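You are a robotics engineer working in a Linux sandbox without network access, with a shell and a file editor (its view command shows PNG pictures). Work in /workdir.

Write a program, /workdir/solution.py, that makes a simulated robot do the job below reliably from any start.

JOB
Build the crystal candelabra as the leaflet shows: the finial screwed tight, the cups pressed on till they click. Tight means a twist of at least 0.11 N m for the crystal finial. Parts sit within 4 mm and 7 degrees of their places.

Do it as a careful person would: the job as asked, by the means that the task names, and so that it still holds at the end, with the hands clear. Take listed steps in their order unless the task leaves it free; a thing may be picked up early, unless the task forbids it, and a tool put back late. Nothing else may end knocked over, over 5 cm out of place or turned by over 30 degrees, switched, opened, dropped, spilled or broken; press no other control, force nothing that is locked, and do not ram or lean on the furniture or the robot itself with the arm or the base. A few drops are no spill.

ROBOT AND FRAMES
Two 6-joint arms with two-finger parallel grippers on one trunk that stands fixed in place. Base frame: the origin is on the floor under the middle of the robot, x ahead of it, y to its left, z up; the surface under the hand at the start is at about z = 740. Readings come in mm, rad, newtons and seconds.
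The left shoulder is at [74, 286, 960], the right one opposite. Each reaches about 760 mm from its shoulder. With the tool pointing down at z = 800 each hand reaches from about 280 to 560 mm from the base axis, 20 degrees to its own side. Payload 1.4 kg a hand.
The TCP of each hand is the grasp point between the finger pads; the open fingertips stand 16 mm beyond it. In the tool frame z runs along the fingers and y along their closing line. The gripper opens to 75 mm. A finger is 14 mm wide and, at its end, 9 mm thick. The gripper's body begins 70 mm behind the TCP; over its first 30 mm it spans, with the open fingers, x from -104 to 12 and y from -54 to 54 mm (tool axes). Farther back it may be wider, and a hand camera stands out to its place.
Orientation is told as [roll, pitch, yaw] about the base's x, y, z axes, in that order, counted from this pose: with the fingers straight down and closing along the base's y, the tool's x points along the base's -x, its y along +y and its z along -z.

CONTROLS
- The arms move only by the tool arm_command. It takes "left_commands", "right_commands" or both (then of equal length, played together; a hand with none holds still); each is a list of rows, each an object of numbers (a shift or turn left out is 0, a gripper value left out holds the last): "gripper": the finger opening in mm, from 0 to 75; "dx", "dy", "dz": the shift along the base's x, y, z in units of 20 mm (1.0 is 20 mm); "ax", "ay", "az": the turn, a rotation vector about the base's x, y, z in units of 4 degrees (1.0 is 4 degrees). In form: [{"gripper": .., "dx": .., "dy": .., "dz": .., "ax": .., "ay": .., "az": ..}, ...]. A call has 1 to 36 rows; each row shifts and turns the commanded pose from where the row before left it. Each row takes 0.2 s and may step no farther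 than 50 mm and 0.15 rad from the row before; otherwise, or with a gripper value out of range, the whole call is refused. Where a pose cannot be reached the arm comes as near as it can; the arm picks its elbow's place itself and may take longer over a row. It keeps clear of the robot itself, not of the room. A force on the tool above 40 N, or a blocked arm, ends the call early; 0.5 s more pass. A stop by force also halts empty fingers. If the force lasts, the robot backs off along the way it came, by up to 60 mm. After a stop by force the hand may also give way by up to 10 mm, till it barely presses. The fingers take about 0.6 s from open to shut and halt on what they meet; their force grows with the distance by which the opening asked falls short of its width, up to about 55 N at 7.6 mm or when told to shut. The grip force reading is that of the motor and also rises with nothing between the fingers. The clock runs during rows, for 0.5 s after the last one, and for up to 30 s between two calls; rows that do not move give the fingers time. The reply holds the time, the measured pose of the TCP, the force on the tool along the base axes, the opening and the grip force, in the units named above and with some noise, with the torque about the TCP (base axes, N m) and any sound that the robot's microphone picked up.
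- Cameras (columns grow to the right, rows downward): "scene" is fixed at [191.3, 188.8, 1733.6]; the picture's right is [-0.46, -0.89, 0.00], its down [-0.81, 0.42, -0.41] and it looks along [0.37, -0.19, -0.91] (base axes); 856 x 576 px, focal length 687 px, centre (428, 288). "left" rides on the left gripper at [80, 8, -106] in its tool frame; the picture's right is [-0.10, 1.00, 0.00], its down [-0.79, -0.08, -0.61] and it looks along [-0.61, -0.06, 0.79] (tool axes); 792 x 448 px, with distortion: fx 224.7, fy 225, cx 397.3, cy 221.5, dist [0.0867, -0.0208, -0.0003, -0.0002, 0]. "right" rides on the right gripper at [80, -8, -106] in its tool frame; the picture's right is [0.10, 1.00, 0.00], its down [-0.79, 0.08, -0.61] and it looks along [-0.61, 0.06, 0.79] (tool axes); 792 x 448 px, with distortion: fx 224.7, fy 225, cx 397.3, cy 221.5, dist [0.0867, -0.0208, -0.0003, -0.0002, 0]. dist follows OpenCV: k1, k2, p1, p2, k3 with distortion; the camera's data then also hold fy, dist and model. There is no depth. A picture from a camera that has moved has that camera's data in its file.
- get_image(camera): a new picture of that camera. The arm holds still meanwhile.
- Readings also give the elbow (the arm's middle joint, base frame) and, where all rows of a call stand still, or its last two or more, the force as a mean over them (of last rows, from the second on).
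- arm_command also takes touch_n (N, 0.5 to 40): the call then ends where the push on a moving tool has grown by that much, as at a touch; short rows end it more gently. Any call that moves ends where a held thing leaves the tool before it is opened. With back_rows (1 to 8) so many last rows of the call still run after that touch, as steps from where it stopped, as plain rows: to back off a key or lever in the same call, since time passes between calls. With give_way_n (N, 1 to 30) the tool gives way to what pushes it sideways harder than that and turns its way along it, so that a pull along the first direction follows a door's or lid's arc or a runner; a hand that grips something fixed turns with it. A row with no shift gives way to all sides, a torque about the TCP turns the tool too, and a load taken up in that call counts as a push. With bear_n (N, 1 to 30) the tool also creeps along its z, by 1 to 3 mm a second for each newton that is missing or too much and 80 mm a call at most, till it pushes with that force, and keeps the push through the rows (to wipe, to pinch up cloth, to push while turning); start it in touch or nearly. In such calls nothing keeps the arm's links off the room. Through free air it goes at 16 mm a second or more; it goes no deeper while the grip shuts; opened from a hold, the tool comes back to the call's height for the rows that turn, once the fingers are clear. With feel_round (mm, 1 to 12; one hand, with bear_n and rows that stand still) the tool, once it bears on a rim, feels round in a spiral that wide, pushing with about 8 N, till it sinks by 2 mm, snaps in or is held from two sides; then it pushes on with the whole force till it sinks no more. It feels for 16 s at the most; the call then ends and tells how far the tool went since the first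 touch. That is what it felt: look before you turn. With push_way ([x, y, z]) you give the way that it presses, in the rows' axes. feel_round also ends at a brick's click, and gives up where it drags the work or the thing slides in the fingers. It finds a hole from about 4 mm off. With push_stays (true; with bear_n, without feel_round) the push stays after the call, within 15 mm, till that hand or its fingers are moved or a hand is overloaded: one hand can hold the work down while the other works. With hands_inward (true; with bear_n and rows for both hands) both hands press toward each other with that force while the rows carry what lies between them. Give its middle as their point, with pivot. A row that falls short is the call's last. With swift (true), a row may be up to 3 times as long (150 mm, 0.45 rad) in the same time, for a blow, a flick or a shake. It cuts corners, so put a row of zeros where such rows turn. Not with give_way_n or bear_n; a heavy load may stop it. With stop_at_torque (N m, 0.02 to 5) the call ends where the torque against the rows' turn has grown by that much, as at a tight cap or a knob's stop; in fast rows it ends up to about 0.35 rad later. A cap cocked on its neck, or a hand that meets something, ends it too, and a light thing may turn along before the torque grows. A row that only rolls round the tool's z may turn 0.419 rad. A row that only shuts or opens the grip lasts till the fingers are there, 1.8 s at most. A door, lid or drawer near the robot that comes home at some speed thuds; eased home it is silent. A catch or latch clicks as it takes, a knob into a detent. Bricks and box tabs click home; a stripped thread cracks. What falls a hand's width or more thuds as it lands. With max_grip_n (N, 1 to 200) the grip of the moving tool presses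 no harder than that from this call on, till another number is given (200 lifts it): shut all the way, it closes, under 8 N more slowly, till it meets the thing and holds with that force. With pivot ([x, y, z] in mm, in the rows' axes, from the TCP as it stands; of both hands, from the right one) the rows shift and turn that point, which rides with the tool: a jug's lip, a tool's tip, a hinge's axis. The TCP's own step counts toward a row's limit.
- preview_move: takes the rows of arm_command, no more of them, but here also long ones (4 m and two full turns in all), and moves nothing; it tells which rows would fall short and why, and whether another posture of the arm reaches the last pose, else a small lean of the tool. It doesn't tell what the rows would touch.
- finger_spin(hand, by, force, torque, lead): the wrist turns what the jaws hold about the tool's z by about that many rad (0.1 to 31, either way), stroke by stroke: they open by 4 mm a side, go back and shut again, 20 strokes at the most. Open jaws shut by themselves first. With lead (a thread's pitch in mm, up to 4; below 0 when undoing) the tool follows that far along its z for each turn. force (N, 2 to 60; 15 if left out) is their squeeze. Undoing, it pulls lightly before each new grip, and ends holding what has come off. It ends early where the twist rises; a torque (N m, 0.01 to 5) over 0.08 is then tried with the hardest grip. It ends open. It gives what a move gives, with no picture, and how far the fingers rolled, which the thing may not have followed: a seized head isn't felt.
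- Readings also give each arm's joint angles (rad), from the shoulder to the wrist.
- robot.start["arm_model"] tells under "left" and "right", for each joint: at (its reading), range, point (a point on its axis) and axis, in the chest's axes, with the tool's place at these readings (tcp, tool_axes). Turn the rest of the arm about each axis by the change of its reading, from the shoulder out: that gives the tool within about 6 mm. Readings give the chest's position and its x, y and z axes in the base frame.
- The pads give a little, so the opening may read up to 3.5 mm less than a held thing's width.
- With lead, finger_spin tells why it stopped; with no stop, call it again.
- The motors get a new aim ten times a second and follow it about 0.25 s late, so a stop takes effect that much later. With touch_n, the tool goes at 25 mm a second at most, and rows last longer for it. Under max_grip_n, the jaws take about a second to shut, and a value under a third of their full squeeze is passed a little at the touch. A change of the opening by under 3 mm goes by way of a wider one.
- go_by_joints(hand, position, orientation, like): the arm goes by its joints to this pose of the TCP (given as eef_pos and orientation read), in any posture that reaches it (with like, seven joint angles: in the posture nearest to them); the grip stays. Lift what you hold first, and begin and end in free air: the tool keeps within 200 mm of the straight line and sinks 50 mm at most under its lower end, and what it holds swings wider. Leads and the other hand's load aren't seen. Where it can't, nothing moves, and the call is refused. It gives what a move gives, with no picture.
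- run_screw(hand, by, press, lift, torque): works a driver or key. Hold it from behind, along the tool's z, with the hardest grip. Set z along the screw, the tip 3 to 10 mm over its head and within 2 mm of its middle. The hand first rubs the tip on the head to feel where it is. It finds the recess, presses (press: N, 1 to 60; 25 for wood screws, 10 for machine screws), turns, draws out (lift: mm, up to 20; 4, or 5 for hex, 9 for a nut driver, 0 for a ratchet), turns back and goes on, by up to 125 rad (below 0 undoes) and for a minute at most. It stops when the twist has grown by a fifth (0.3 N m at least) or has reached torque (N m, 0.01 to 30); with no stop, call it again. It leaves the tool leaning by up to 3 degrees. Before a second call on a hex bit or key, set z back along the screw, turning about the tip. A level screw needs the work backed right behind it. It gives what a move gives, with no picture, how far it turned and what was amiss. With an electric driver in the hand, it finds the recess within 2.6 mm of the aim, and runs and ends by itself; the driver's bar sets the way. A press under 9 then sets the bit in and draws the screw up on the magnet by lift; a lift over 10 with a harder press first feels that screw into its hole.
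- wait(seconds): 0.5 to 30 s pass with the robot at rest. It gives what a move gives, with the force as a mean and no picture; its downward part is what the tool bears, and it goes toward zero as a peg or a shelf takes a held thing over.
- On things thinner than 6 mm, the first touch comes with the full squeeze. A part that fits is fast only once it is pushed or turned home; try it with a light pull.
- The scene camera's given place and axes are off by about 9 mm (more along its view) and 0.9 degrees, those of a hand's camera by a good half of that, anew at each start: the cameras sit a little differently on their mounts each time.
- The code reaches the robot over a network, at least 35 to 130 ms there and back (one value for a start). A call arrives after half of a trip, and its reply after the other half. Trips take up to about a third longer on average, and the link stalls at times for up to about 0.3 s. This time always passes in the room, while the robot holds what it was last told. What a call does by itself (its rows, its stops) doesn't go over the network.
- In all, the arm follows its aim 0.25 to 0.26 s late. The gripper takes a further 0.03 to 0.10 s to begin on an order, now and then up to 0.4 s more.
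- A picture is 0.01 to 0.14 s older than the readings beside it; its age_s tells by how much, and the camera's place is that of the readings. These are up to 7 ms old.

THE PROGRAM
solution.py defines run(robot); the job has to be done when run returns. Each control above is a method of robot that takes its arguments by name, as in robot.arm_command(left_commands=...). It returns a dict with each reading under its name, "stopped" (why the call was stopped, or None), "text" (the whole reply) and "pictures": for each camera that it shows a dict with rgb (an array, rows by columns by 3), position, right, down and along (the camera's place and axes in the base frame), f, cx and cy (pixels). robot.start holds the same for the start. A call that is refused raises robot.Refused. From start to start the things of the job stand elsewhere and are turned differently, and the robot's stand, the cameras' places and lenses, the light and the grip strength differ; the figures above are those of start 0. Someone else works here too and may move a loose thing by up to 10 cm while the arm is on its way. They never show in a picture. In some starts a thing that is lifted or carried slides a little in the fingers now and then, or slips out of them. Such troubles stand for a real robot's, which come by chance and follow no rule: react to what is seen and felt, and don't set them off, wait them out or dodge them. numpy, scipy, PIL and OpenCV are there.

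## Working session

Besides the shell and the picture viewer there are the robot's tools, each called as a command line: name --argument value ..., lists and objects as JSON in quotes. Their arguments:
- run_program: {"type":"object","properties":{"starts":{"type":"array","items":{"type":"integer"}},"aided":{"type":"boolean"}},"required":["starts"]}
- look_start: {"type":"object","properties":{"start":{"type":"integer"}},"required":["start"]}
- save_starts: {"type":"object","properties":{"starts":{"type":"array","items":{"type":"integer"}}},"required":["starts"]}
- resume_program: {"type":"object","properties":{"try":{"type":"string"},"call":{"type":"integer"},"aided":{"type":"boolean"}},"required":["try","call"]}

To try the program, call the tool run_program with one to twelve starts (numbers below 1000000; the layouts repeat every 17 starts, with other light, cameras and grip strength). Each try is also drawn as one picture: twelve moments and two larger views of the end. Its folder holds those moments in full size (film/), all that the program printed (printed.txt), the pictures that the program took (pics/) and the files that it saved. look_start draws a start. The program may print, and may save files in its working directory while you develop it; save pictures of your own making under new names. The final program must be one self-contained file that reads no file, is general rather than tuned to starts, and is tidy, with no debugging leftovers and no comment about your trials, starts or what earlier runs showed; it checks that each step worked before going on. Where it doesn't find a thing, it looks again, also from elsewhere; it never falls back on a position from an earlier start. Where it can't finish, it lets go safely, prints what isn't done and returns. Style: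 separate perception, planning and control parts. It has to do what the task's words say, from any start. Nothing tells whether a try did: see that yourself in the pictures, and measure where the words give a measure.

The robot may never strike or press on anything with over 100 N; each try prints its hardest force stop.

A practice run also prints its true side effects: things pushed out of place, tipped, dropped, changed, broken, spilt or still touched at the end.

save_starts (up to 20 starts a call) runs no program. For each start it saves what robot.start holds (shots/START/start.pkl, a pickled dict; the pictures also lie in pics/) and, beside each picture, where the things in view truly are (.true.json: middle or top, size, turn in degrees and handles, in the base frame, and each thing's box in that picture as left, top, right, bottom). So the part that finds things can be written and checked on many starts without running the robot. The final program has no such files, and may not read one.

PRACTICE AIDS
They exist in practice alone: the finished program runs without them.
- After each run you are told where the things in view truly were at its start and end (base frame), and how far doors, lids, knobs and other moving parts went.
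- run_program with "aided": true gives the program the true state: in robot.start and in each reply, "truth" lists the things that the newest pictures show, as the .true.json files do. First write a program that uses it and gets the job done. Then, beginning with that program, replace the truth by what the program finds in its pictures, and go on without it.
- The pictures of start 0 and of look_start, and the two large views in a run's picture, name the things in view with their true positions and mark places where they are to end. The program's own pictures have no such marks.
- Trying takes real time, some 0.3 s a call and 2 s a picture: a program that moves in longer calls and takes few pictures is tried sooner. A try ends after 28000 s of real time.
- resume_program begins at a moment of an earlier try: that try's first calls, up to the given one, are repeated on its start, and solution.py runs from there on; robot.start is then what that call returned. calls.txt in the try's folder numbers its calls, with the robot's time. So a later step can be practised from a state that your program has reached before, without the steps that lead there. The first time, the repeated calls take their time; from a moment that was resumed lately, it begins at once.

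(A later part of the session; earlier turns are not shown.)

```bash
cd /workdir && cat src/70_job.py
```

```text
class Wrench:
    """A hand that turns the finial clockwise on its seat, in strokes from one yaw to another."""

    OPENING = FINIAL.width + 14

    def __init__(self, arm, seat, tilt, height, low, high):
        self.arm, self.seat, self.tilt, self.low, self.high = arm, seat, tilt, low, high
        self.height, self.strokes = float(np.clip(height - 0.5, 1, THREAD_LENGTH)), 0

    @property
    def yaw(self):
        yaw = yaw_and_tilt(inverse(self.seat.frame()) @ self.arm.gripper.world)[0]
        middle = (self.low + self.high) / 2
        return middle + wrapped(yaw - middle)

    def pose(self, yaw):
        return self.seat.frame(self.height) @ grip_on(FINIAL, yaw, self.tilt)

    def _sweep(self, end, **options):
        yaws = np.linspace(self.yaw, end, int(abs(end - self.yaw) / 0.135) + 2)[1:]
        self.arm.move([self.pose(yaw) for yaw in yaws], 43, **options)

    def regrip(self, squeeze):
        self.arm.set_grip(self.OPENING)
        self._sweep(self.high)
        self.arm.set_grip(0, max_grip_n=squeeze)
        if abs(self.arm.width - FINIAL.width) > 5:
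            raise Trouble(f'the fingers closed to {self.arm.width} mm on the finial')

    def run_down(self):
        """Makes one stroke. Returns whether the finial began to resist."""
        if self.yaw - self.low < 20 * DEG or self.arm.width > FINIAL.width + 5:
            self.regrip(25)
        self.height = max(1.0, self.height - THREAD_PITCH * (self.yaw - self.low) / (2 * np.pi))
        self.strokes += 1
        options = {'stop_at_torque': 0.13} if self.height < 1.1 else {'push': 2.0 * (self.strokes < 3)}
        try:
            self._sweep(self.low, **options)
        except Resistance:
            return True
        return False

    def turn(self, angle, squeeze):
        if self.yaw - angle < self.low:
            self.regrip(squeeze)
        aim = self.arm.aim
        axis = self.seat.point() + aim[:3, 3] - self.arm.gripper.position
        self.arm.play(between(aim, turned(aim, -UP * angle, axis), 20))


class Handler:
    """Moves the hands about the scene: to look, to take a part and to set it down again."""

    def __init__(self, robot):
        self.link = Link(robot)
        self.arms = [Arm(self.link, side) for side in ('left', 'right')]
        self.scene = Scene(self.link, self.arms)
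        self.worker, self.tours = self.arms[0], 0

    def other(self, arm):
        return self.arms[arm is self.arms[0]]

    def held_by(self, arm):
        return next((thing for thing in self.scene.things if thing.parent is arm.gripper), None)

    def travel(self, arm, goal, grip=None, ask_way=True):
        """Moves the hand through free air, once the other one has made way if need be."""
        if grip is None and np.abs(difference(goal, arm.gripper.world) / freedom(9, 2, 2)).max() < 1:
            return
        try:
            way = Space(self.scene, arm, None if grip is None else max(grip, arm.width)).route(goal)
        except Trouble:
            if not ask_way:
                raise
            self.park(self.other(arm), ask_way=False)
            return self.travel(arm, goal, grip, ask_way=False)
        part = self.held_by(arm)
        arm.move(way, 26 if part else 40, grip, -part.kind.weight if part else 0, corners=True)

    def park(self, arm, ask_way=True):
        self.travel(arm, park_pose(arm), ask_way=ask_way)

    def approach(self, arm, poses, grip=None):
        """Goes to the first of the poses, with the other hand clear of them all."""
        space = Space(self.scene, arm, leave=self.scene.things)
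        if min(space.clearance(hand) for hand in poses) < 8:
            self.park(self.other(arm))
        self.travel(arm, poses[0], grip)

    def watch(self, worker, poses, opening, points):
        """Sends the other hand to where its camera sees the points."""
        watcher = self.other(worker)
        hand = choose_watch_pose(self.scene, watcher, worker, poses, opening, points)
        self.travel(watcher, hand, FULL_OPENING if watcher.width < 70 else None)

    def get_bearings(self):
        """Calibrates the cameras on the fingers and finds the mat, if need be from other places."""
        pictures = self.link.readings['pictures']
        for attempt in range(4):
            views = [View(pictures[arm.side], arm.gripper.camera) for arm in self.arms]
            fits = [calibrate_mount(arm.gripper, [view]) for arm, view in zip(self.arms, views)]
            if min(fits) > 0.5 - 0.05 * attempt and self.scene.find_mat(views):
                return
            for arm in self.arms:
                arm.move([turned(park_pose(arm), (0, 6 * DEG * attempt, 0))], grip=FULL_OPENING)
            pictures = {arm.side: self.link.picture(arm.side) for arm in self.arms}
        raise Impasse('the fingers and the mat are not made out')

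    def search(self):
        """Looks over the mat from one place after another, until nothing is missing."""
        for least in (0.42, 0.36, 0.33, Scene.SEEN):
            views = []
            for arm in self.arms:
                for hand in lookouts(self.scene, arm, self.tours):
                    self.travel(arm, hand, None if self.held_by(arm) else 20)
                    views.append(self.scene.snapshot(arm))
            self.scene.take_stock(views, least, fallen=self.tours > 0)
            self.tours += 1
            if not self.scene.missing:
                return

    def observe(self, part, slip, arms=None):
        """Looks how the part lies in the hand or on its seat, and how the candelabra stands."""
        foot, crown = self.scene.foot, self.scene.crown
        loose = {foot: freedom(1, 0.25, lift=0),
                 part: freedom(slip, 0.3 * slip, slip if part.kind.yaw_period else 0)}
        if crown.parent is foot and part is not crown:
            loose[crown] = freedom(0.4, 0.4, 2)
        guesses = {part: slips_of(part)} if isinstance(part.parent, Gripper) else None
        outlines = self.scene.look(arms or self.arms, loose, guesses=guesses)
        for thing in loose if arms is None else ():
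            if thing is not part and verdict(outlines, thing) < 0:
                self.scene.lose(thing)
                raise Trouble(f'the {thing.name} is not seen where it was')
        return verdict(outlines, part)

    def grasp(self, taking):
        """Closes a hand on a part."""
        arm, part, kind = taking.arm, taking.part, taking.part.kind
        self.worker = arm
        self.approach(arm, taking.poses, taking.opening)
        self.locate(arm, part)
        if kind in BEADS and taking.frame[:3, 2] @ part.world[:3, 2] < 0:
            part.world = kind.flipped(part.world)
        if np.linalg.norm(difference(part.world, taking.frame) * np.repeat([1, 40], 3)) > 12:
            raise Trouble(f'the {part.name} has been moved')
        grip = part.world @ taking.grip
        arm.move([shifted(grip, 35 * taking.way_out), raised(grip, 6)], 14)
        arm.steer(arm.gripper, grip[:3, 3], 1.8, 1.8)
        arm.set_grip(0, max_grip_n=kind.squeeze)
        if abs(arm.width - kind.width) > 5:
            self.scene.lose(part)
            raise Trouble(f'the fingers closed to {arm.width} mm on the {part.name}')
        part.rest_on(arm.gripper, centred(inverse(arm.gripper.world) @ part.world, kind))

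    def locate(self, arm, part):
        """Takes a close look at a part that is about to be taken."""
        kind, lying = part.kind, abs(part.world[2, 2]) < 0.97
        slack = freedom(4, 0, 6 if lying else 3 if kind.yaw_period else 0,
                        lift=3 if part.parent in (self.scene.foot, self.scene.crown) else 0)
        guesses = None
        if part.parent is None and len(kind.rests) > 1 and self.tours > 1:
            guesses = {part: topplings_of(part)}
        if verdict(self.scene.look([arm], {part: slack}, (16, 8, 3), guesses), part) < 1:
            self.scene.lose(part)
            raise Trouble(f'the {part.name} is not seen where it was')

    def pick_up(self, taking):
        arm, part = taking.arm, taking.part
        lift = (25 + part.kind.sunk * (part.parent is not None)) / max(taking.way_out[2], 0.5)
        self.grasp(taking)
        arm.move([shifted(arm.gripper.world, taking.way_out * lift)], 10, push=-part.kind.weight)
        if self.observe(part, 2.5, [arm]) < 0:
            raise Trouble(f'the {part.name} is not seen in the hand')
        return part

    def set_down(self, arm, part):
        """Puts a part on the mat. It is sought anew after that, for it may settle either way."""
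        high, low = choose_set_down(self.scene, arm, part)
        self.approach(arm, [high, low])
        self.observe(part, 2.5, [arm])
        lowest = place(low @ part.local, part.kind.skin)[:, 2].min()
        low = raised(low, max(0, self.scene.level + 1 - lowest))
        arm.move([low], 8, push=-part.kind.weight)
        arm.set_grip(part.kind.width + 12)
        self.scene.lose(part)
        arm.move([drawn_back(low, 45)], 16)

    def withdraw(self, seat):
        """Gets the working hand clear after a step has failed, with its part if it still has it."""
        arm = self.worker
        self.link.wait(0.5)
        arm.refresh()
        part = self.held_by(arm)
        if part and arm.width > 0.4 * part.kind.width:
            rise = seat.depth + HOVER - seat.height_of(part)
            if rise > 0 and np.hypot(*unplace(seat.frame(), part.position)[:2]) < 15:
                arm.move([raised(arm.gripper.world, rise)], 8, push=-part.kind.weight)
            return
        if part:
            self.scene.lose(part)
        if arm.width < seat.kind.width + 8:
            arm.set_grip(seat.kind.width + 12)
        space = Space(self.scene, arm)
        if space.clearance(arm.gripper.world) < 15 or space.height(arm.gripper.world) < 35:
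            arm.move([drawn_back(arm.gripper.world, 45)], 16)


# ========================================================================== the job


class Builder(Handler):
    """Takes the leaflet's steps one by one, checks each, and tries again what did not work."""

    TRIES_A_STEP, TRIES_IN_ALL = 9, 70

    def __init__(self, robot):
        super().__init__(robot)
        self.seat = self.scene.seats[0]

    def build(self):
        self.get_bearings()
        failures = 0
        for _ in range(self.TRIES_IN_ALL):
            try:
                if failures:
                    self.recover(failures)
                elif not self.tours or not self.scene.unfinished():
                    self.search()
                if not self.scene.unfinished():
                    return
                self.seat = self.scene.unfinished()[0]
                self.complete(self.seat)
                failures = 0
            except Trouble as trouble:
                print(f'A step did not work: {trouble}.')
                failures += 1
                if failures == self.TRIES_A_STEP:
                    break
        raise Impasse('too many steps did not work')

    def recover(self, failures):
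        """Clears up after a failed step. After several, the part is taken afresh."""
        self.withdraw(self.seat)
        part = self.held_by(self.worker)
        if part and failures % 4 == 0:
            self.set_down(self.worker, part)
        if self.scene.missing or failures % 3 == 0:
            self.search()

    def complete(self, seat):
        """Brings a part to the seat, unless one sits there loosely, and makes it fast."""
        if seat.bearer not in self.scene.things:
            raise Impasse(f'the {seat.bearer.name} is not found')
        part = self.scene.occupant(seat)
        if part:
            self.grasp(choose_taking(self.scene, [part]))
        else:
            part = self.fetch(seat)
            self.align(self.worker, part, seat)
            self.link.heard = []
            self.enter(self.worker, part, seat)
        finish = {CUP: self.press, FINIAL: self.tighten}.get(seat.kind, self.slide)
        finish(self.worker, part, seat)
        self.let_go(self.worker, part, seat)

    def fetch(self, seat):
        """Carries a part over the seat. One that is held the wrong way is set down and taken anew."""
        for _ in range(5):
            part = self.held_by(self.worker)
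            if not part and not self.scene.spares(seat.kind):
                self.search()
                if not self.scene.spares(seat.kind):
                    raise Impasse(f'no {seat.kind.name} is found')
            part = part or self.pick_up(choose_taking(self.scene, self.scene.spares(seat.kind)))
            arm = self.worker
            space = seating_space(self.scene, arm, part, seat)
            poses = choose_seating(space, seat, inverse(part.local))[1] if part.kind is seat.kind else None
            if poses:
                points = np.array([seat.point(seat.depth + height) + 8 * heading(angle)
                                   for height in np.linspace(-10, 25, 8) for angle in range(6)])
                self.watch(arm, [poses[0], *poses[-2:], arm.gripper.world], part.kind.width + 12, points)
                self.travel(arm, poses[0])
                return part
            self.set_down(arm, part)
            self.search()
        raise Trouble(f'no grip on the {seat.kind.name} suits its place')

    def align(self, arm, part, seat):
        """Brings the part that the hand holds to just over where it enters its seat."""
        if self.observe(part, 2.5) < 1:
            raise Trouble(f'the {part.name} is not seen in the hand')
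        goal = carrying(arm.gripper.world, part, seat.frame(seat.depth + 13))
        arm.move([goal], 8, push=-part.kind.weight)
        arm.steer(part, seat.point(seat.depth + 7), 2, 2.5)
        if self.observe(part, 1) < 1:
            raise Trouble(f'the {part.name} is not seen in the hand')

    def enter(self, arm, part, seat):
        """Lowers the part into the mouth of its seat. On the rim, it feels round with a light touch."""
        arm.steer(part, seat.point(seat.depth + 3), 0.6, 2.2)
        offsets = [np.zeros(3)] * 8 + [(1.4 + 0.08 * k) * heading(0.55 * k) for k in range(20)]
        for k, offset in enumerate(offsets):
            sideways = (seat.point(seat.depth) + offset - part.position) * (1, 1, 0)
            arm.inch(part, sideways - 3 * UP * (k < 6), boldness=0.5)
            if seat.height_of(part) < seat.depth - 3.5:
                return
        raise Trouble(f'the {part.name} does not enter')

    def slide(self, arm, part, seat):
        """Lowers the part that has entered its seat as far as the hand can go along."""
        low, height = release_height(seat, inverse(part.local)), seat.height_of(part)
        for goal in np.linspace(height, low, int(np.ceil(max(height - low, 0) / 32)) + 1)[1:]:
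            arm.move([carrying(arm.gripper.world, part, seat.frame(goal))], 7, push=-part.kind.weight)
            if seat.height_of(part) > goal + 9:
                break

    def press(self, arm, part, seat):
        """Presses a cup on its pin, harder and harder until it has clicked."""
        rest = arm.aim
        for push in (3, 6, 9, 12):
            arm.play(between(arm.aim, stepped(rest, arm.spring(push)), 8))
            part.fixed = self.link.hears('snap') or self.link.hears('click')
            if part.fixed and push > 5:
                break
        if part.fixed:
            self.assign(part, seat)
        arm.play(between(arm.aim, rest, 14))
        if not part.fixed:
            raise Trouble('the cup does not click')

    def assign(self, part, seat):
        if part.parent is not seat.bearer:
            yaw = yaw_of(inverse(seat.frame()) @ part.world)
            part.rest_on(seat.bearer, seat.local @ upright(0, 0, 0, yaw))

    def let_go(self, arm, part, seat):
        arm.set_grip(part.kind.width + 12)
        self.assign(part, seat)
        arm.move([drawn_back(arm.gripper.world, 45)], 16)
        if self.observe(part, 1.5) < 1 and not part.fixed:
            self.scene.lose(part)
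            raise Trouble(f'the {part.name} is not seen in its place')

    def tighten(self, arm, part, seat):
        """Turns the finial down stroke by stroke, until the whole candelabra turns along.

        The felt holds the foot with about twice the twist that the finial needs. A hand that lies
        too flat for that leaves the finial loose on the rod, to be taken anew.
        """
        tilt, height = yaw_and_tilt(inverse(part.local))[1], seat.height_of(part)
        if tilt > 52 * DEG:
            return part.rest_on(seat.bearer, raised(seat.local, THREAD_LENGTH))
        self.assign(part, seat)
        space = Space(self.scene, arm, Wrench.OPENING, [part], other_arm=False)
        wrench = Wrench(arm, seat, tilt, height, *stroke_range(space, seat, tilt))
        poses = [wrench.pose(yaw) for yaw in np.linspace(wrench.low, wrench.high, 5)]
        self.watch(arm, poses, Wrench.OPENING, place(self.scene.crown.world, CROWN.skin[::40]))
        while wrench.strokes < 12 + 2 * np.pi * THREAD_LENGTH / THREAD_PITCH / (wrench.high - wrench.low) * 1.5:
            if wrench.run_down() and self.cinch(wrench):
                part.fixed = True
                return
        raise Trouble('the finial does not get tight')

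    def crown_twist(self, watcher, widely):
        """Looks how far the crown is turned against the mat."""
        foot, crown = self.scene.foot, self.scene.crown
        guesses = [crown.local @ upright(0, 0, 0, yaw * DEG) for yaw in range(-10, -90, -10)]
        loose = {foot: freedom(1.5, 0.25, lift=0), crown: freedom(0.3, 0.3, 4)}
        self.scene.look([watcher], loose, guesses={crown: guesses} if widely else None)
        return yaw_of(crown.local)

    def cinch(self, wrench):
        """Turns on gently until the crown has gone along and its arms lie along the mat."""
        watcher = self.other(wrench.arm)
        before = self.crown_twist(watcher, True)
        wrench.regrip(40)
        step, spent = 12 * DEG, 0.0
        while spent < 75 * DEG:
            wrench.turn(step, 40)
            twist = self.crown_twist(watcher, step > 8 * DEG)
            if abs(wrapped(twist - before, np.pi / 2)) < 2.5 * DEG:
                step, spent = 3.5 * DEG, spent + step
            elif abs(wrapped(twist, np.pi / 2)) < 5 * DEG:
                return True
            else:
                step, spent = min(twist % (np.pi / 2), 40 * DEG), spent + 5 * DEG
        return False

    def stand_down(self):
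        """Lets go of whatever a hand still has, and takes both hands clear of the work."""
        steps = [lambda: self.withdraw(self.seat)] * bool(self.scene.unfinished())
        steps += [lambda: self.held_by(self.worker) and self.set_down(self.worker, self.held_by(self.worker))]
        steps += [lambda arm=arm: self.park(arm) for arm in (self.worker, self.other(self.worker))]
        for step in steps if self.scene.mat else ():
            try:
                step()
            except Trouble as trouble:
                print(f'While clearing away: {trouble}.')


def run(robot):
    builder = Builder(robot)
    try:
        builder.build()
    except Impasse as impasse:
        print(f'Stopping: {impasse}.')
    builder.stand_down()
    left = [seat.kind.name for seat in builder.scene.unfinished()]
    print('Not done: ' + ', '.join(left) + '.' if left else 'The candelabra is built.')
```

```bash
cd /workdir && cat src/10_geometry.py src/20_kit.py
```

```text
"""Builds the crystal candelabra: ball, spacer, barrel, crown, finial, drops, cups, candles.

Perception fits the outlines of the kit's shapes to the pictures of the two hand cameras.
That locates the cameras, the parts and whatever a hand holds in one common frame.
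Planning picks the hand poses, and control moves the arms there and feels the parts home.
Lengths are in mm, angles in rad unless a name says otherwise, forces in N.
"""
import itertools

import cv2
import numpy as np
from scipy.spatial import ConvexHull
from scipy.spatial.transform import Rotation

# ======================================================================== geometry

UP = np.array([0.0, 0.0, 1.0])
FINGERS_DOWN = np.diag([-1.0, 1.0, -1.0])
DEG = np.pi / 180


def unit(v):
    v = np.asarray(v, float)
    return v / np.maximum(np.linalg.norm(v, axis=-1, keepdims=True), 1e-12)


def turn(rotvec):
    return cv2.Rodrigues(np.asarray(rotvec, float))[0]


def rotvec_of(rotation):
    return cv2.Rodrigues(np.ascontiguousarray(rotation))[0].ravel()


def pose(position=(0, 0, 0), rotation=None):
    result = np.eye(4)
    result[:3, 3] = position
    if rotation is not None:
        result[:3, :3] = rotation
    return result


def upright(x, y, z, yaw=0.0):
    return pose((x, y, z), turn(UP * yaw))


def inverse(frame):
    return pose(-frame[:3, 3] @ frame[:3, :3], frame[:3, :3].T)


def place(frame, points):
    return np.asarray(points, float) @ frame[:3, :3].T + frame[:3, 3]


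def unplace(frame, points):
    return (np.asarray(points, float) - frame[:3, 3]) @ frame[:3, :3]


def shifted(frame, shift):
    return pose(frame[:3, 3] + shift, frame[:3, :3])


def raised(frame, height):
    return shifted(frame, UP * height)


def drawn_back(frame, distance):
    return frame @ pose((0, 0, -distance))


def turned(frame, rotvec, about=None):
    about = frame[:3, 3] if about is None else about
    rotation = turn(rotvec)
    return pose(about + rotation @ (frame[:3, 3] - about), rotation @ frame[:3, :3])


def difference(a, b):
    """Shift and rotation vector that take pose b to pose a."""
    return np.r_[a[:3, 3] - b[:3, 3], rotvec_of(a[:3, :3] @ b[:3, :3].T)]


def stepped(frame, step):
    return shifted(turned(frame, step[3:]), step[:3])


def swing(a, b):
    """The shortest rotation vector from direction a to direction b."""
    axis = np.cross(unit(a), unit(b))
    if np.linalg.norm(axis) < 1e-9 and np.dot(a, b) < 0:
        return np.pi * unit(np.cross(a, (0.6, 0.48, 0.64)))
    return unit(axis) * np.arctan2(np.linalg.norm(axis), unit(a) @ unit(b))


def yaw_of(frame):
    return np.arctan2(frame[1, 0], frame[0, 0])


def lean_of(frame):
    return np.arccos(np.clip(frame[2, 2], -1, 1))


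def wrapped(angle, period=2 * np.pi):
    return (angle + period / 2) % period - period / 2


def heading(angle):
    return np.array([np.cos(angle), np.sin(angle), 0.0])


def first(pair):
    return pair[0]


def spread(start, end, spacing):
    """Fractions along a line at about that spacing, and the points there."""
    count = int(np.clip(np.linalg.norm(end - start) / spacing, 1, 120))
    share = (np.arange(count) + 0.5) / count
    return start + share[:, None] * (end - start)


class Lathe:
    """A solid of revolution. Its profile (radius, height) runs from below round the outside."""

    def __init__(self, profile, colour=None, slack=0.15, creases=(), at=(0, 0, 0), axis=UP,
                 hollow=False):
        self.profile = np.array(profile, float)
        self.colour, self.slack, self.hollow = colour, slack, hollow
        self.crease = np.isin(np.arange(1, len(profile) - 1), creases)
        self.frame = pose(at, turn(swing(UP, axis)))
        self.run = np.diff(self.profile, axis=0)
        self.normal = unit(self.run[:, ::-1] * (1, -1))
        low, high = self.profile[:, 1].min(), self.profile[:, 1].max()
        self.centre = place(self.frame, (0, 0, (low + high) / 2))
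        self.radius = np.hypot(self.profile[:, 0].max(), (high - low) / 2)

    def outline(self, eye, spacing):
        """Points of the visible edges, their tangents, and outward directions (0 at creases)."""
        eye = unplace(self.frame, eye)
        r, z = self.profile.T
        count = int(np.clip(2 * np.pi * r.max() / spacing, 8, 140))
        angle = (np.arange(count) + 0.5) * 2 * np.pi / count
        radial = np.c_[np.cos(angle), np.sin(angle), np.zeros(count)]
        nr, nz = self.normal.T
        level = nr * r[:-1] - nz * (eye[2] - z[:-1])
        facing = nr[:, None] * (radial @ eye) > level[:, None]
        convex = self.run[:-1, 0] * self.run[1:, 1] > self.run[:-1, 1] * self.run[1:, 0]
        rim = (facing[:-1] != facing[1:]) & convex[:, None]
        crease = facing[:-1] & facing[1:] & self.crease[:, None]
        thinned = np.arange(count) % np.maximum(1, r.max() // np.maximum(r[1:-1], 1))[:, None] == 0
        i, k = np.nonzero((rim | crease) & thinned)
        mean = self.normal[i] + self.normal[i + 1]
        points = [radial[k] * r[i + 1, None] + UP * z[i + 1, None]]
        tangents = [np.cross(UP, radial[k])]
        outward = [(radial[k] * mean[:, :1] + UP * mean[:, 1:]) * rim[i, k, None]]
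        away, bearing = np.hypot(eye[0], eye[1]), np.arctan2(eye[1], eye[0])
        for i in np.nonzero((np.abs(level) < nr * away) & (self.run[:, 1] > 0.6 * spacing))[0]:
            for side in (-1, 1):
                out = heading(bearing + side * np.arccos(level[i] / (nr[i] * away)))
                start, end = out * r[i] + UP * z[i], out * r[i + 1] + UP * z[i + 1]
                points.append(spread(start, end, spacing))
                tangents.append(np.tile(unit(end - start), (len(points[-1]), 1)))
                outward.append(np.tile(out, (len(points[-1]), 1)))
        rotation = self.frame[:3, :3].T
        return (place(self.frame, np.vstack(points)), np.vstack(tangents) @ rotation,
                np.vstack(outward) @ rotation)

    def hides(self, eye, points, grow):
        """Which sight lines from the eye to the points pass through the solid."""
        eye = unplace(self.frame, eye)
        ray = unplace(self.frame, points) - eye
        wall = self.run[:, 1] > 0.3
        r, z = self.profile[:-1][wall].T[:, :, None]
        dr, dz = self.run[wall].T[:, :, None]
        rise = np.where(np.abs(ray[:, 2]) < 1e-6, 1e-6, ray[:, 2])
        inset = min(grow, 0) * np.minimum(dz, 1) / 2
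        a, b = (z - inset - eye[2]) / rise, (z + dz + inset - eye[2]) / rise
        first, last = np.maximum(np.minimum(a, b), 0), np.minimum(np.maximum(a, b), 1)
        slope = dr / dz
        r0 = r + slope * (eye[2] - z) + grow * np.hypot(1, slope)
        r1 = slope * rise
        square = ray[:, 0] ** 2 + ray[:, 1] ** 2 - r1 ** 2
        linear = ray[:, :2] @ eye[:2] - r0 * r1
        nearest = np.clip(-linear / np.maximum(square, 1e-9), first, last)
        inside = np.zeros(first.shape, bool)
        for t in (first, last, nearest):
            inside |= (np.hypot(eye[0] + t * ray[:, 0], eye[1] + t * ray[:, 1]) < r0 + t * r1)
        return (inside & (first < last)).any(axis=0)

    def skin(self, count=10):
        """Points spread over the surface."""
        ring = np.array([heading(2 * np.pi * k / count) for k in range(count)])
        steps = np.vstack([self.profile] + [spread(a, b, 8.0) for a, b in
                                            zip(self.profile, self.profile[1:])])
        ring = ring[:1] * 0 if self.profile[:, 0].max() < 3.5 else ring
        points = steps[:, None, :1] * ring + steps[:, None, 1:] * UP
        return place(self.frame, points.reshape(-1, 3))


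class Hull:
    """A convex solid. Edges lists the pairs of corners to look for; all rims if left out."""

    hollow = False

    def __init__(self, corners, colour=None, slack=0.15, edges=None):
        self.corners = np.array(corners, float)
        self.colour, self.slack = colour, slack
        hull = ConvexHull(self.corners)
        self.planes = hull.equations
        self.edges = [(*np.delete(face, k), i, j)
                      for i, face in enumerate(hull.simplices)
                      for k, j in enumerate(hull.neighbors[i])
                      if i < j and self.planes[i, :3] @ self.planes[j, :3] < 0.9999]
        self.lines = {tuple(sorted(np.delete(face, k))) for face in hull.simplices for k in range(3)}
        if edges is not None:
            wanted = [set(edge) for edge in edges]
            self.edges = [edge for edge in self.edges if set(edge[:2]) in wanted]
        self.centre = self.corners.mean(axis=0)
        self.radius = np.linalg.norm(self.corners - self.centre, axis=1).max()

    def outline(self, eye, spacing):
        facing = self.planes @ np.r_[eye, 1] > 0
        points, tangents, outward = ([np.zeros((0, 3))] for _ in range(3))
        for a, b, i, j in self.edges:
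            if facing[i] != facing[j]:
                start, end = self.corners[a], self.corners[b]
                points.append(spread(start, end, spacing))
                tangents.append(np.tile(unit(end - start), (len(points[-1]), 1)))
                mean = self.planes[i, :3] + self.planes[j, :3]
                outward.append(np.tile(mean, (len(points[-1]), 1)))
        return np.vstack(points), np.vstack(tangents), np.vstack(outward)

    def hides(self, eye, points, grow):
        gap = (self.planes @ np.r_[eye, 1] - grow)[:, None]
        closing = self.planes[:, :3] @ (eye - points).T
        t = gap / np.where(np.abs(closing) < 1e-9, 1e-9, closing)
        entry = np.where(closing >= 0, t, 0).max(axis=0)
        return np.maximum(entry, 0) < np.minimum(np.where(closing < 0, t, 1).min(axis=0), 1)

    def skin(self):
        lines = [spread(self.corners[a], self.corners[b], 14.0) for a, b in self.lines]
        return np.vstack([self.corners] + lines)

    def distance(self, points):
        """A lower bound of the points' distance from the solid, negative inside it."""
        return (points @ self.planes[:, :3].T + self.planes[:, 3]).max(axis=1)


class Wire:
    """A run of edges through the points, which hides nothing. Outward points off the thing."""

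    hollow = True

    def __init__(self, points, outward, colour=None, slack=0.1):
        self.points, self.outward = np.array(points, float), outward
        self.colour, self.slack = colour, slack
        self.centre = self.points.mean(axis=0)

    def outline(self, eye, spacing):
        runs = [(spread(a, b, spacing), unit(b - a)) for a, b in zip(self.points, self.points[1:])]
        points = np.vstack([points for points, _ in runs])
        tangents = np.vstack([np.tile(tangent, (len(points), 1)) for points, tangent in runs])
        return points, tangents, np.tile(self.outward, (len(points), 1))


def block(x, y, z, colour=None, slack=0.15, edges=None):
    return Hull([(a, b, c) for c in z for b in y for a in x], colour, slack, edges)


def prism(radius, low, high):
    return Hull([heading(k * np.pi / 6) * radius * 1.035 + UP * z for k in range(12)
                 for z in (low, high)])


def tube(start, end, radius, colour=None, slack=0.3):
    run = np.subtract(end, start)
    return Lathe([(radius, 0), (radius, np.linalg.norm(run))], colour, slack, at=start, axis=run)


class Body:
    """A rigid thing made of solids. Its pose is kept relative to the body that bears it.

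    It is fixed if it can't come off that body any more.
    """

    def __init__(self, name, solids=(), world=None, parent=None, kind=None):
        self.name, self.solids, self.parent, self.kind = name, list(solids), parent, kind
        self.doubt, self.fixed = np.zeros(6), False
        self.world = np.eye(4) if world is None else world

    @property
    def world(self):
        return self.local if self.parent is None else self.parent.world @ self.local

    @world.setter
    def world(self, frame):
        self.local = frame if self.parent is None else inverse(self.parent.world) @ frame

    @property
    def position(self):
        return self.world[:3, 3]

    def rest_on(self, parent, local=None):
        world = self.world
        self.parent = parent
        self.world = world if local is None else parent.world @ local

    def lineage(self):
        return [self] + (self.parent.lineage() if self.parent else [])


# ========================================================== the kit and the grippers


class Kind:
    """A kind of part: its shape, standing on the origin, and how a hand holds it.

    The fingers close on its axis at grip_height, grip_depth beyond the TCP. Its width there is
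    width. In the kit it stands shelf above the mat and sunk deep in the rack. Rests lists the
    leans, in degrees, at which it can stay on the mat.
    """

    def __init__(self, name, solids, count=1, width=0.0, grip_height=0.0, grip_depth=4.0,
                 squeeze=40.0, shelf=0.0, sunk=0.0, yaw_period=None, weight=0.0, rests=(0,)):
        self.name, self.solids, self.count, self.width = name, solids, count, width
        self.grip_height, self.grip_depth, self.squeeze = grip_height, grip_depth, squeeze
        self.shelf, self.sunk, self.yaw_period, self.weight = shelf, sunk, yaw_period, weight
        self.rests = np.array(rests) * DEG
        self.skin = np.vstack([solid.skin() for solid in solids])
        self.radius = np.linalg.norm(self.skin[:, :2], axis=1).max()
        self.height = self.skin[:, 2].max()
        self.envelope = [prism(self.radius, 0, self.height)]

    def body(self, world):
        return Body(self.name, self.solids, world, kind=self)

    def resting(self, lean):
        """Its pose on a floor, with its middle over the origin and its top leaning towards x."""
        frame = pose(rotation=turn((0, lean, 0))) @ pose(-UP * self.height / 2)
        return raised(frame, -place(frame, self.skin)[:, 2].min())

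    def flipped(self, frame):
        return frame @ pose(UP * self.height, turn((0, np.pi, 0)))


PAN_RADIUS, PAN_HEIGHT, PIN_HEIGHT = 85.0, 26.4, 32.7
RING_RADIUS, RING_HEIGHT = 62.0, 31.0
COLLAR_HEIGHT, ROD_HEIGHT, SOCKET_DEPTH = 34.5, 180.0, 20.0
THREAD_PITCH, THREAD_LENGTH = 1.0, 5.5
MAT_SIZE, MAT_THICKNESS = np.array([295.7, 696.0]), 8.0
TABLE_HEIGHT = 745.0


def crown_solids():
    solids = [Lathe([(0, 0), (12.6, 0), (12.6, 43.5), (0, 43.5)], 'gold')]
    arm = [(10, 16), (37.8, 4.6), (58.8, 4.1), (77.9, 8.9), (87.7, 22.7)]
    branch = [(10, 11.9), (29.9, 16.3), (51.5, 28.2)]
    for quarter in range(4):
        out, between = heading(quarter * np.pi / 2), heading((quarter + 0.5) * np.pi / 2)
        solids += [
            Lathe([(0, 24.9), (17.4, 24.9), (17.4, PAN_HEIGHT), (0, PAN_HEIGHT)], 'gold',
                  at=out * PAN_RADIUS),
            Lathe([(2.8, PAN_HEIGHT), (2.8, PIN_HEIGHT), (0, PIN_HEIGHT)], slack=0.3,
                  at=out * PAN_RADIUS),
            Lathe([(0, 25.1), (10.2, 25.1), (10.2, RING_HEIGHT), (0, RING_HEIGHT)], 'gold',
                  at=between * RING_RADIUS)]
        for way, line, radius in ((out, arm, 3.4), (between, branch, 2.2)):
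            points = [way * r + UP * z for r, z in line]
            solids += [tube(a, b, radius, 'gold') for a, b in zip(points, points[1:])]
    return solids


MAT_CORNERS = np.array([(1, -1, 0), (1, 1, 0), (-1, 1, 0), (-1, -1, 0)]) * np.r_[MAT_SIZE / 2, 0]
MAT = [Wire([a, b], unit(a + b), 'felt', 0.2) for a, b in zip(MAT_CORNERS, np.roll(MAT_CORNERS, 1, 0))]
RACK = Kind('rack', [
    block((-15.8, 15.8), (-106, 106), (60.1, 69.9), 'wood'),
    block((-15.8, 96.3), (-106, 106), (0, 8.3), 'wood'),
    block((-15.8, 15.8), (-106, -96.8), (8.3, 60.1), 'wood'),
    block((-15.8, 15.8), (96.8, 106), (8.3, 60.1), 'wood'),
    block((52.8, 96.3), (-106, 106), (8.3, 31.5), 'wood')], yaw_period=2 * np.pi)
FOOT = Kind('foot', [
    Lathe([(0, 0), (60, 0), (60, 13.7), (56.5, 16.2), (52.7, 18.5), (16.9, 24.9),
           (11.7, COLLAR_HEIGHT), (0, COLLAR_HEIGHT)], 'gold'),
    Lathe([(2.9, COLLAR_HEIGHT), (2.9, 168), (2.7, 168), (2.7, 178), (1.6, ROD_HEIGHT),
           (0, ROD_HEIGHT)])])
BALL = Kind('crystal ball bead', [
    Lathe([(0, 0), (10.7, 0), (19.6, 10.3), (19.6, 23.7), (10.7, 34), (0, 34)], 'pale', 0.5)],
    width=39, grip_height=17, squeeze=25, rests=(0, 49, 90))
SPACER = Kind('rhinestone spacer', [
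    Lathe([(0, 0), (14.1, 0), (14.1, 13), (5, 13), (0, 13)], 'pale', 0.3, creases=(2, 3))],
    width=28.5, grip_height=10, grip_depth=11, squeeze=25, rests=(0, 90))
BARREL = Kind('pink barrel bead', [
    Lathe([(0, 0), (9.7, 0), (14.1, 12.4), (14.1, 31.6), (9.7, 44), (0, 44)], 'pink', 0.3)],
    width=28, grip_height=22, squeeze=25, rests=(0, 90))
CROWN = Kind('crown', crown_solids(), width=25, grip_height=37, grip_depth=7, yaw_period=np.pi / 2,
             weight=1.8)
FINIAL = Kind('crystal finial', [
    Lathe([(0, 0), (10.7, 0), (8.8, 16.8)], 'gold'),
    Lathe([(8.8, 16.8), (14.6, 20), (14.6, 32), (8.4, 39), (0, 39)], 'pale', 0.6)],
    width=29.5, grip_height=26, rests=(0, 90, 180))
DROP = Kind('pink crystal drop', [
    Lathe([(0, 0), (4.5, 17.2), (3.2, 58.1)], 'pink', 0.3),
    Lathe([(0, 58.1), (9.1, 58.1), (9.1, 69.5), (4.5, 74), (0, 74)], 'pale', 0.3)],
    count=4, width=18, grip_height=68, grip_depth=11, shelf=12, sunk=58, rests=(84,))
CUP = Kind('candle cup', [
    Lathe([(0, 0), (10.8, 0), (14.5, 11.3), (14.5, 32), (12.1, 32), (0, 32)], 'pale', 0.25,
          creases=(3, 4))], count=4, width=29, grip_height=21, rests=(0, 90, 180))
CANDLE = Kind('white taper candle', [
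    Lathe([(0, 0), (10.6, 0), (10.6, 101.9), (4.8, 110), (0, 110)], 'pale')],
    count=4, width=21, grip_height=58, shelf=8, sunk=24, rests=(0, 90))
BEADS = (BALL, SPACER, BARREL)
LEAFLET_ORDER = BEADS + (CROWN, FINIAL, DROP, CUP, CANDLE)


class Seat:
    """A place for one part of a kind on the thing that bears it.

    The part's base enters depth above its place. Tilts lists the hand's tilts, the best first.
    """

    def __init__(self, kind, bearer, local, depth, tilts=()):
        self.kind, self.bearer, self.local, self.depth = kind, bearer, local, depth
        self.tilts = np.array(tilts) * DEG

    def frame(self, height=0.0):
        return self.bearer.world @ raised(self.local, height)

    def point(self, height=0.0):
        return self.frame(height)[:3, 3]

    def height_of(self, part):
        return unplace(self.frame(), part.position)[2]


def leaflet_seats(foot, crown):
    seats, height = [], COLLAR_HEIGHT
    for kind in BEADS + (CROWN, FINIAL):
        tilts = {CROWN: (35, 40, 30), FINIAL: (40, 35, 45)}.get(kind, (45, 40, 35, 30))
        seats.append(Seat(kind, foot, upright(0, 0, height, 2 * DEG), ROD_HEIGHT - height, tilts))
        height += kind.height
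    for quarter in range(4):
        pan = heading(quarter * np.pi / 2) * PAN_RADIUS + UP * PAN_HEIGHT
        ring = heading((quarter + 0.5) * np.pi / 2) * RING_RADIUS + UP * RING_HEIGHT
        socket = pan + UP * (CUP.height - SOCKET_DEPTH)
        seats += [Seat(DROP, crown, pose(ring - UP * DROP.sunk), DROP.sunk, (35, 40, 30, 45, 25)),
                  Seat(CUP, crown, pose(pan), PIN_HEIGHT - PAN_HEIGHT, (30, 35, 25, 40, 45)),
                  Seat(CANDLE, crown, pose(socket), SOCKET_DEPTH, (50, 55, 45, 60, 40))]
    return seats


def rack_holes(rack):
    return [Seat(kind, rack, pose((x, y, kind.shelf)), kind.sunk)
            for kind, x in ((DROP, 0.0), (CANDLE, 75.0)) for y in (-82.5, -27.5, 27.5, 82.5)]


FULL_OPENING = 75.0
FINGERTIPS = np.array([(7, 0, 16), (-8, 0, 14)])


class Gripper(Body):
    """A hand with its fingers and its camera. Its frame is the tool frame."""

    def __init__(self, side, world, camera_world):
        super().__init__(side, [block((-104, 14), (-54, 54), (-100, -62), slack=None),
                                block((-80, -8), (-36, 36), (-290, -100), slack=None),
                                block((-8, 58), (-16, 16), (-130, -110), slack=None)], world)
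        self.camera = Body('camera', [block((-22, 22), (-16, 16), (-32, 3), slack=None)],
                           camera_world, self)
        self.stated_mount = self.camera.local
        self.fingers = [Body('finger', self._finger(sign), parent=self) for sign in (1, -1)]
        self.rail = Body('rail', [Wire([(2.1, y if side == 'right' else -y, -71.2) for y in (2, 20)],
                                       UP, 'dark')], world, self)
        self.open_to(FULL_OPENING)

    @staticmethod
    def _finger(sign):
        mirror = np.array([1, sign, 1])
        corners = [(x, y, z) for x, thick, z in ((7, 7, 16), (-8, 7, 14), (7, 25, -50), (7, 25, -70),
                                                 (-82, 25, -70)) for y in (0, thick)]
        edges = (([(5.5, 3, 14.8), (5.8, 7.4, -11), (6.4, 22.2, -48.1)], (0, 1, 0)),
                 ([(-7, -0.1, 13.2), (-17.3, -0.1, 2), (-36.2, 1.1, -19.4)], (0, -1, 0)),
                 ([(5.6, 0.2, 15.8), (5.6, 2.6, 15.8)], (0, 0, 1)))
        return [Hull(corners * mirror, slack=None)] + [
            Wire(points * mirror, outward * mirror, 'dark') for points, outward in edges]

    def open_to(self, width):
        for finger, sign in zip(self.fingers, (1, -1)):
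            finger.local = pose((0, sign * width / 2, 0))

    @property
    def pieces(self):
        return [self, self.camera] + self.fingers

    def shells(self, width):
        """The hand's hulls, each with its pose in the tool frame. The camera's comes first."""
        return ([(self.camera.local, self.camera.solids[0])]
                + [(np.eye(4), hull) for hull in self.solids]
                + [(pose((0, sign * width / 2, 0)), finger.solids[0])
                   for finger, sign in zip(self.fingers, (1, -1))])

    def skin(self, width):
        return np.vstack([place(frame, hull.skin()) for frame, hull in self.shells(width)])
```

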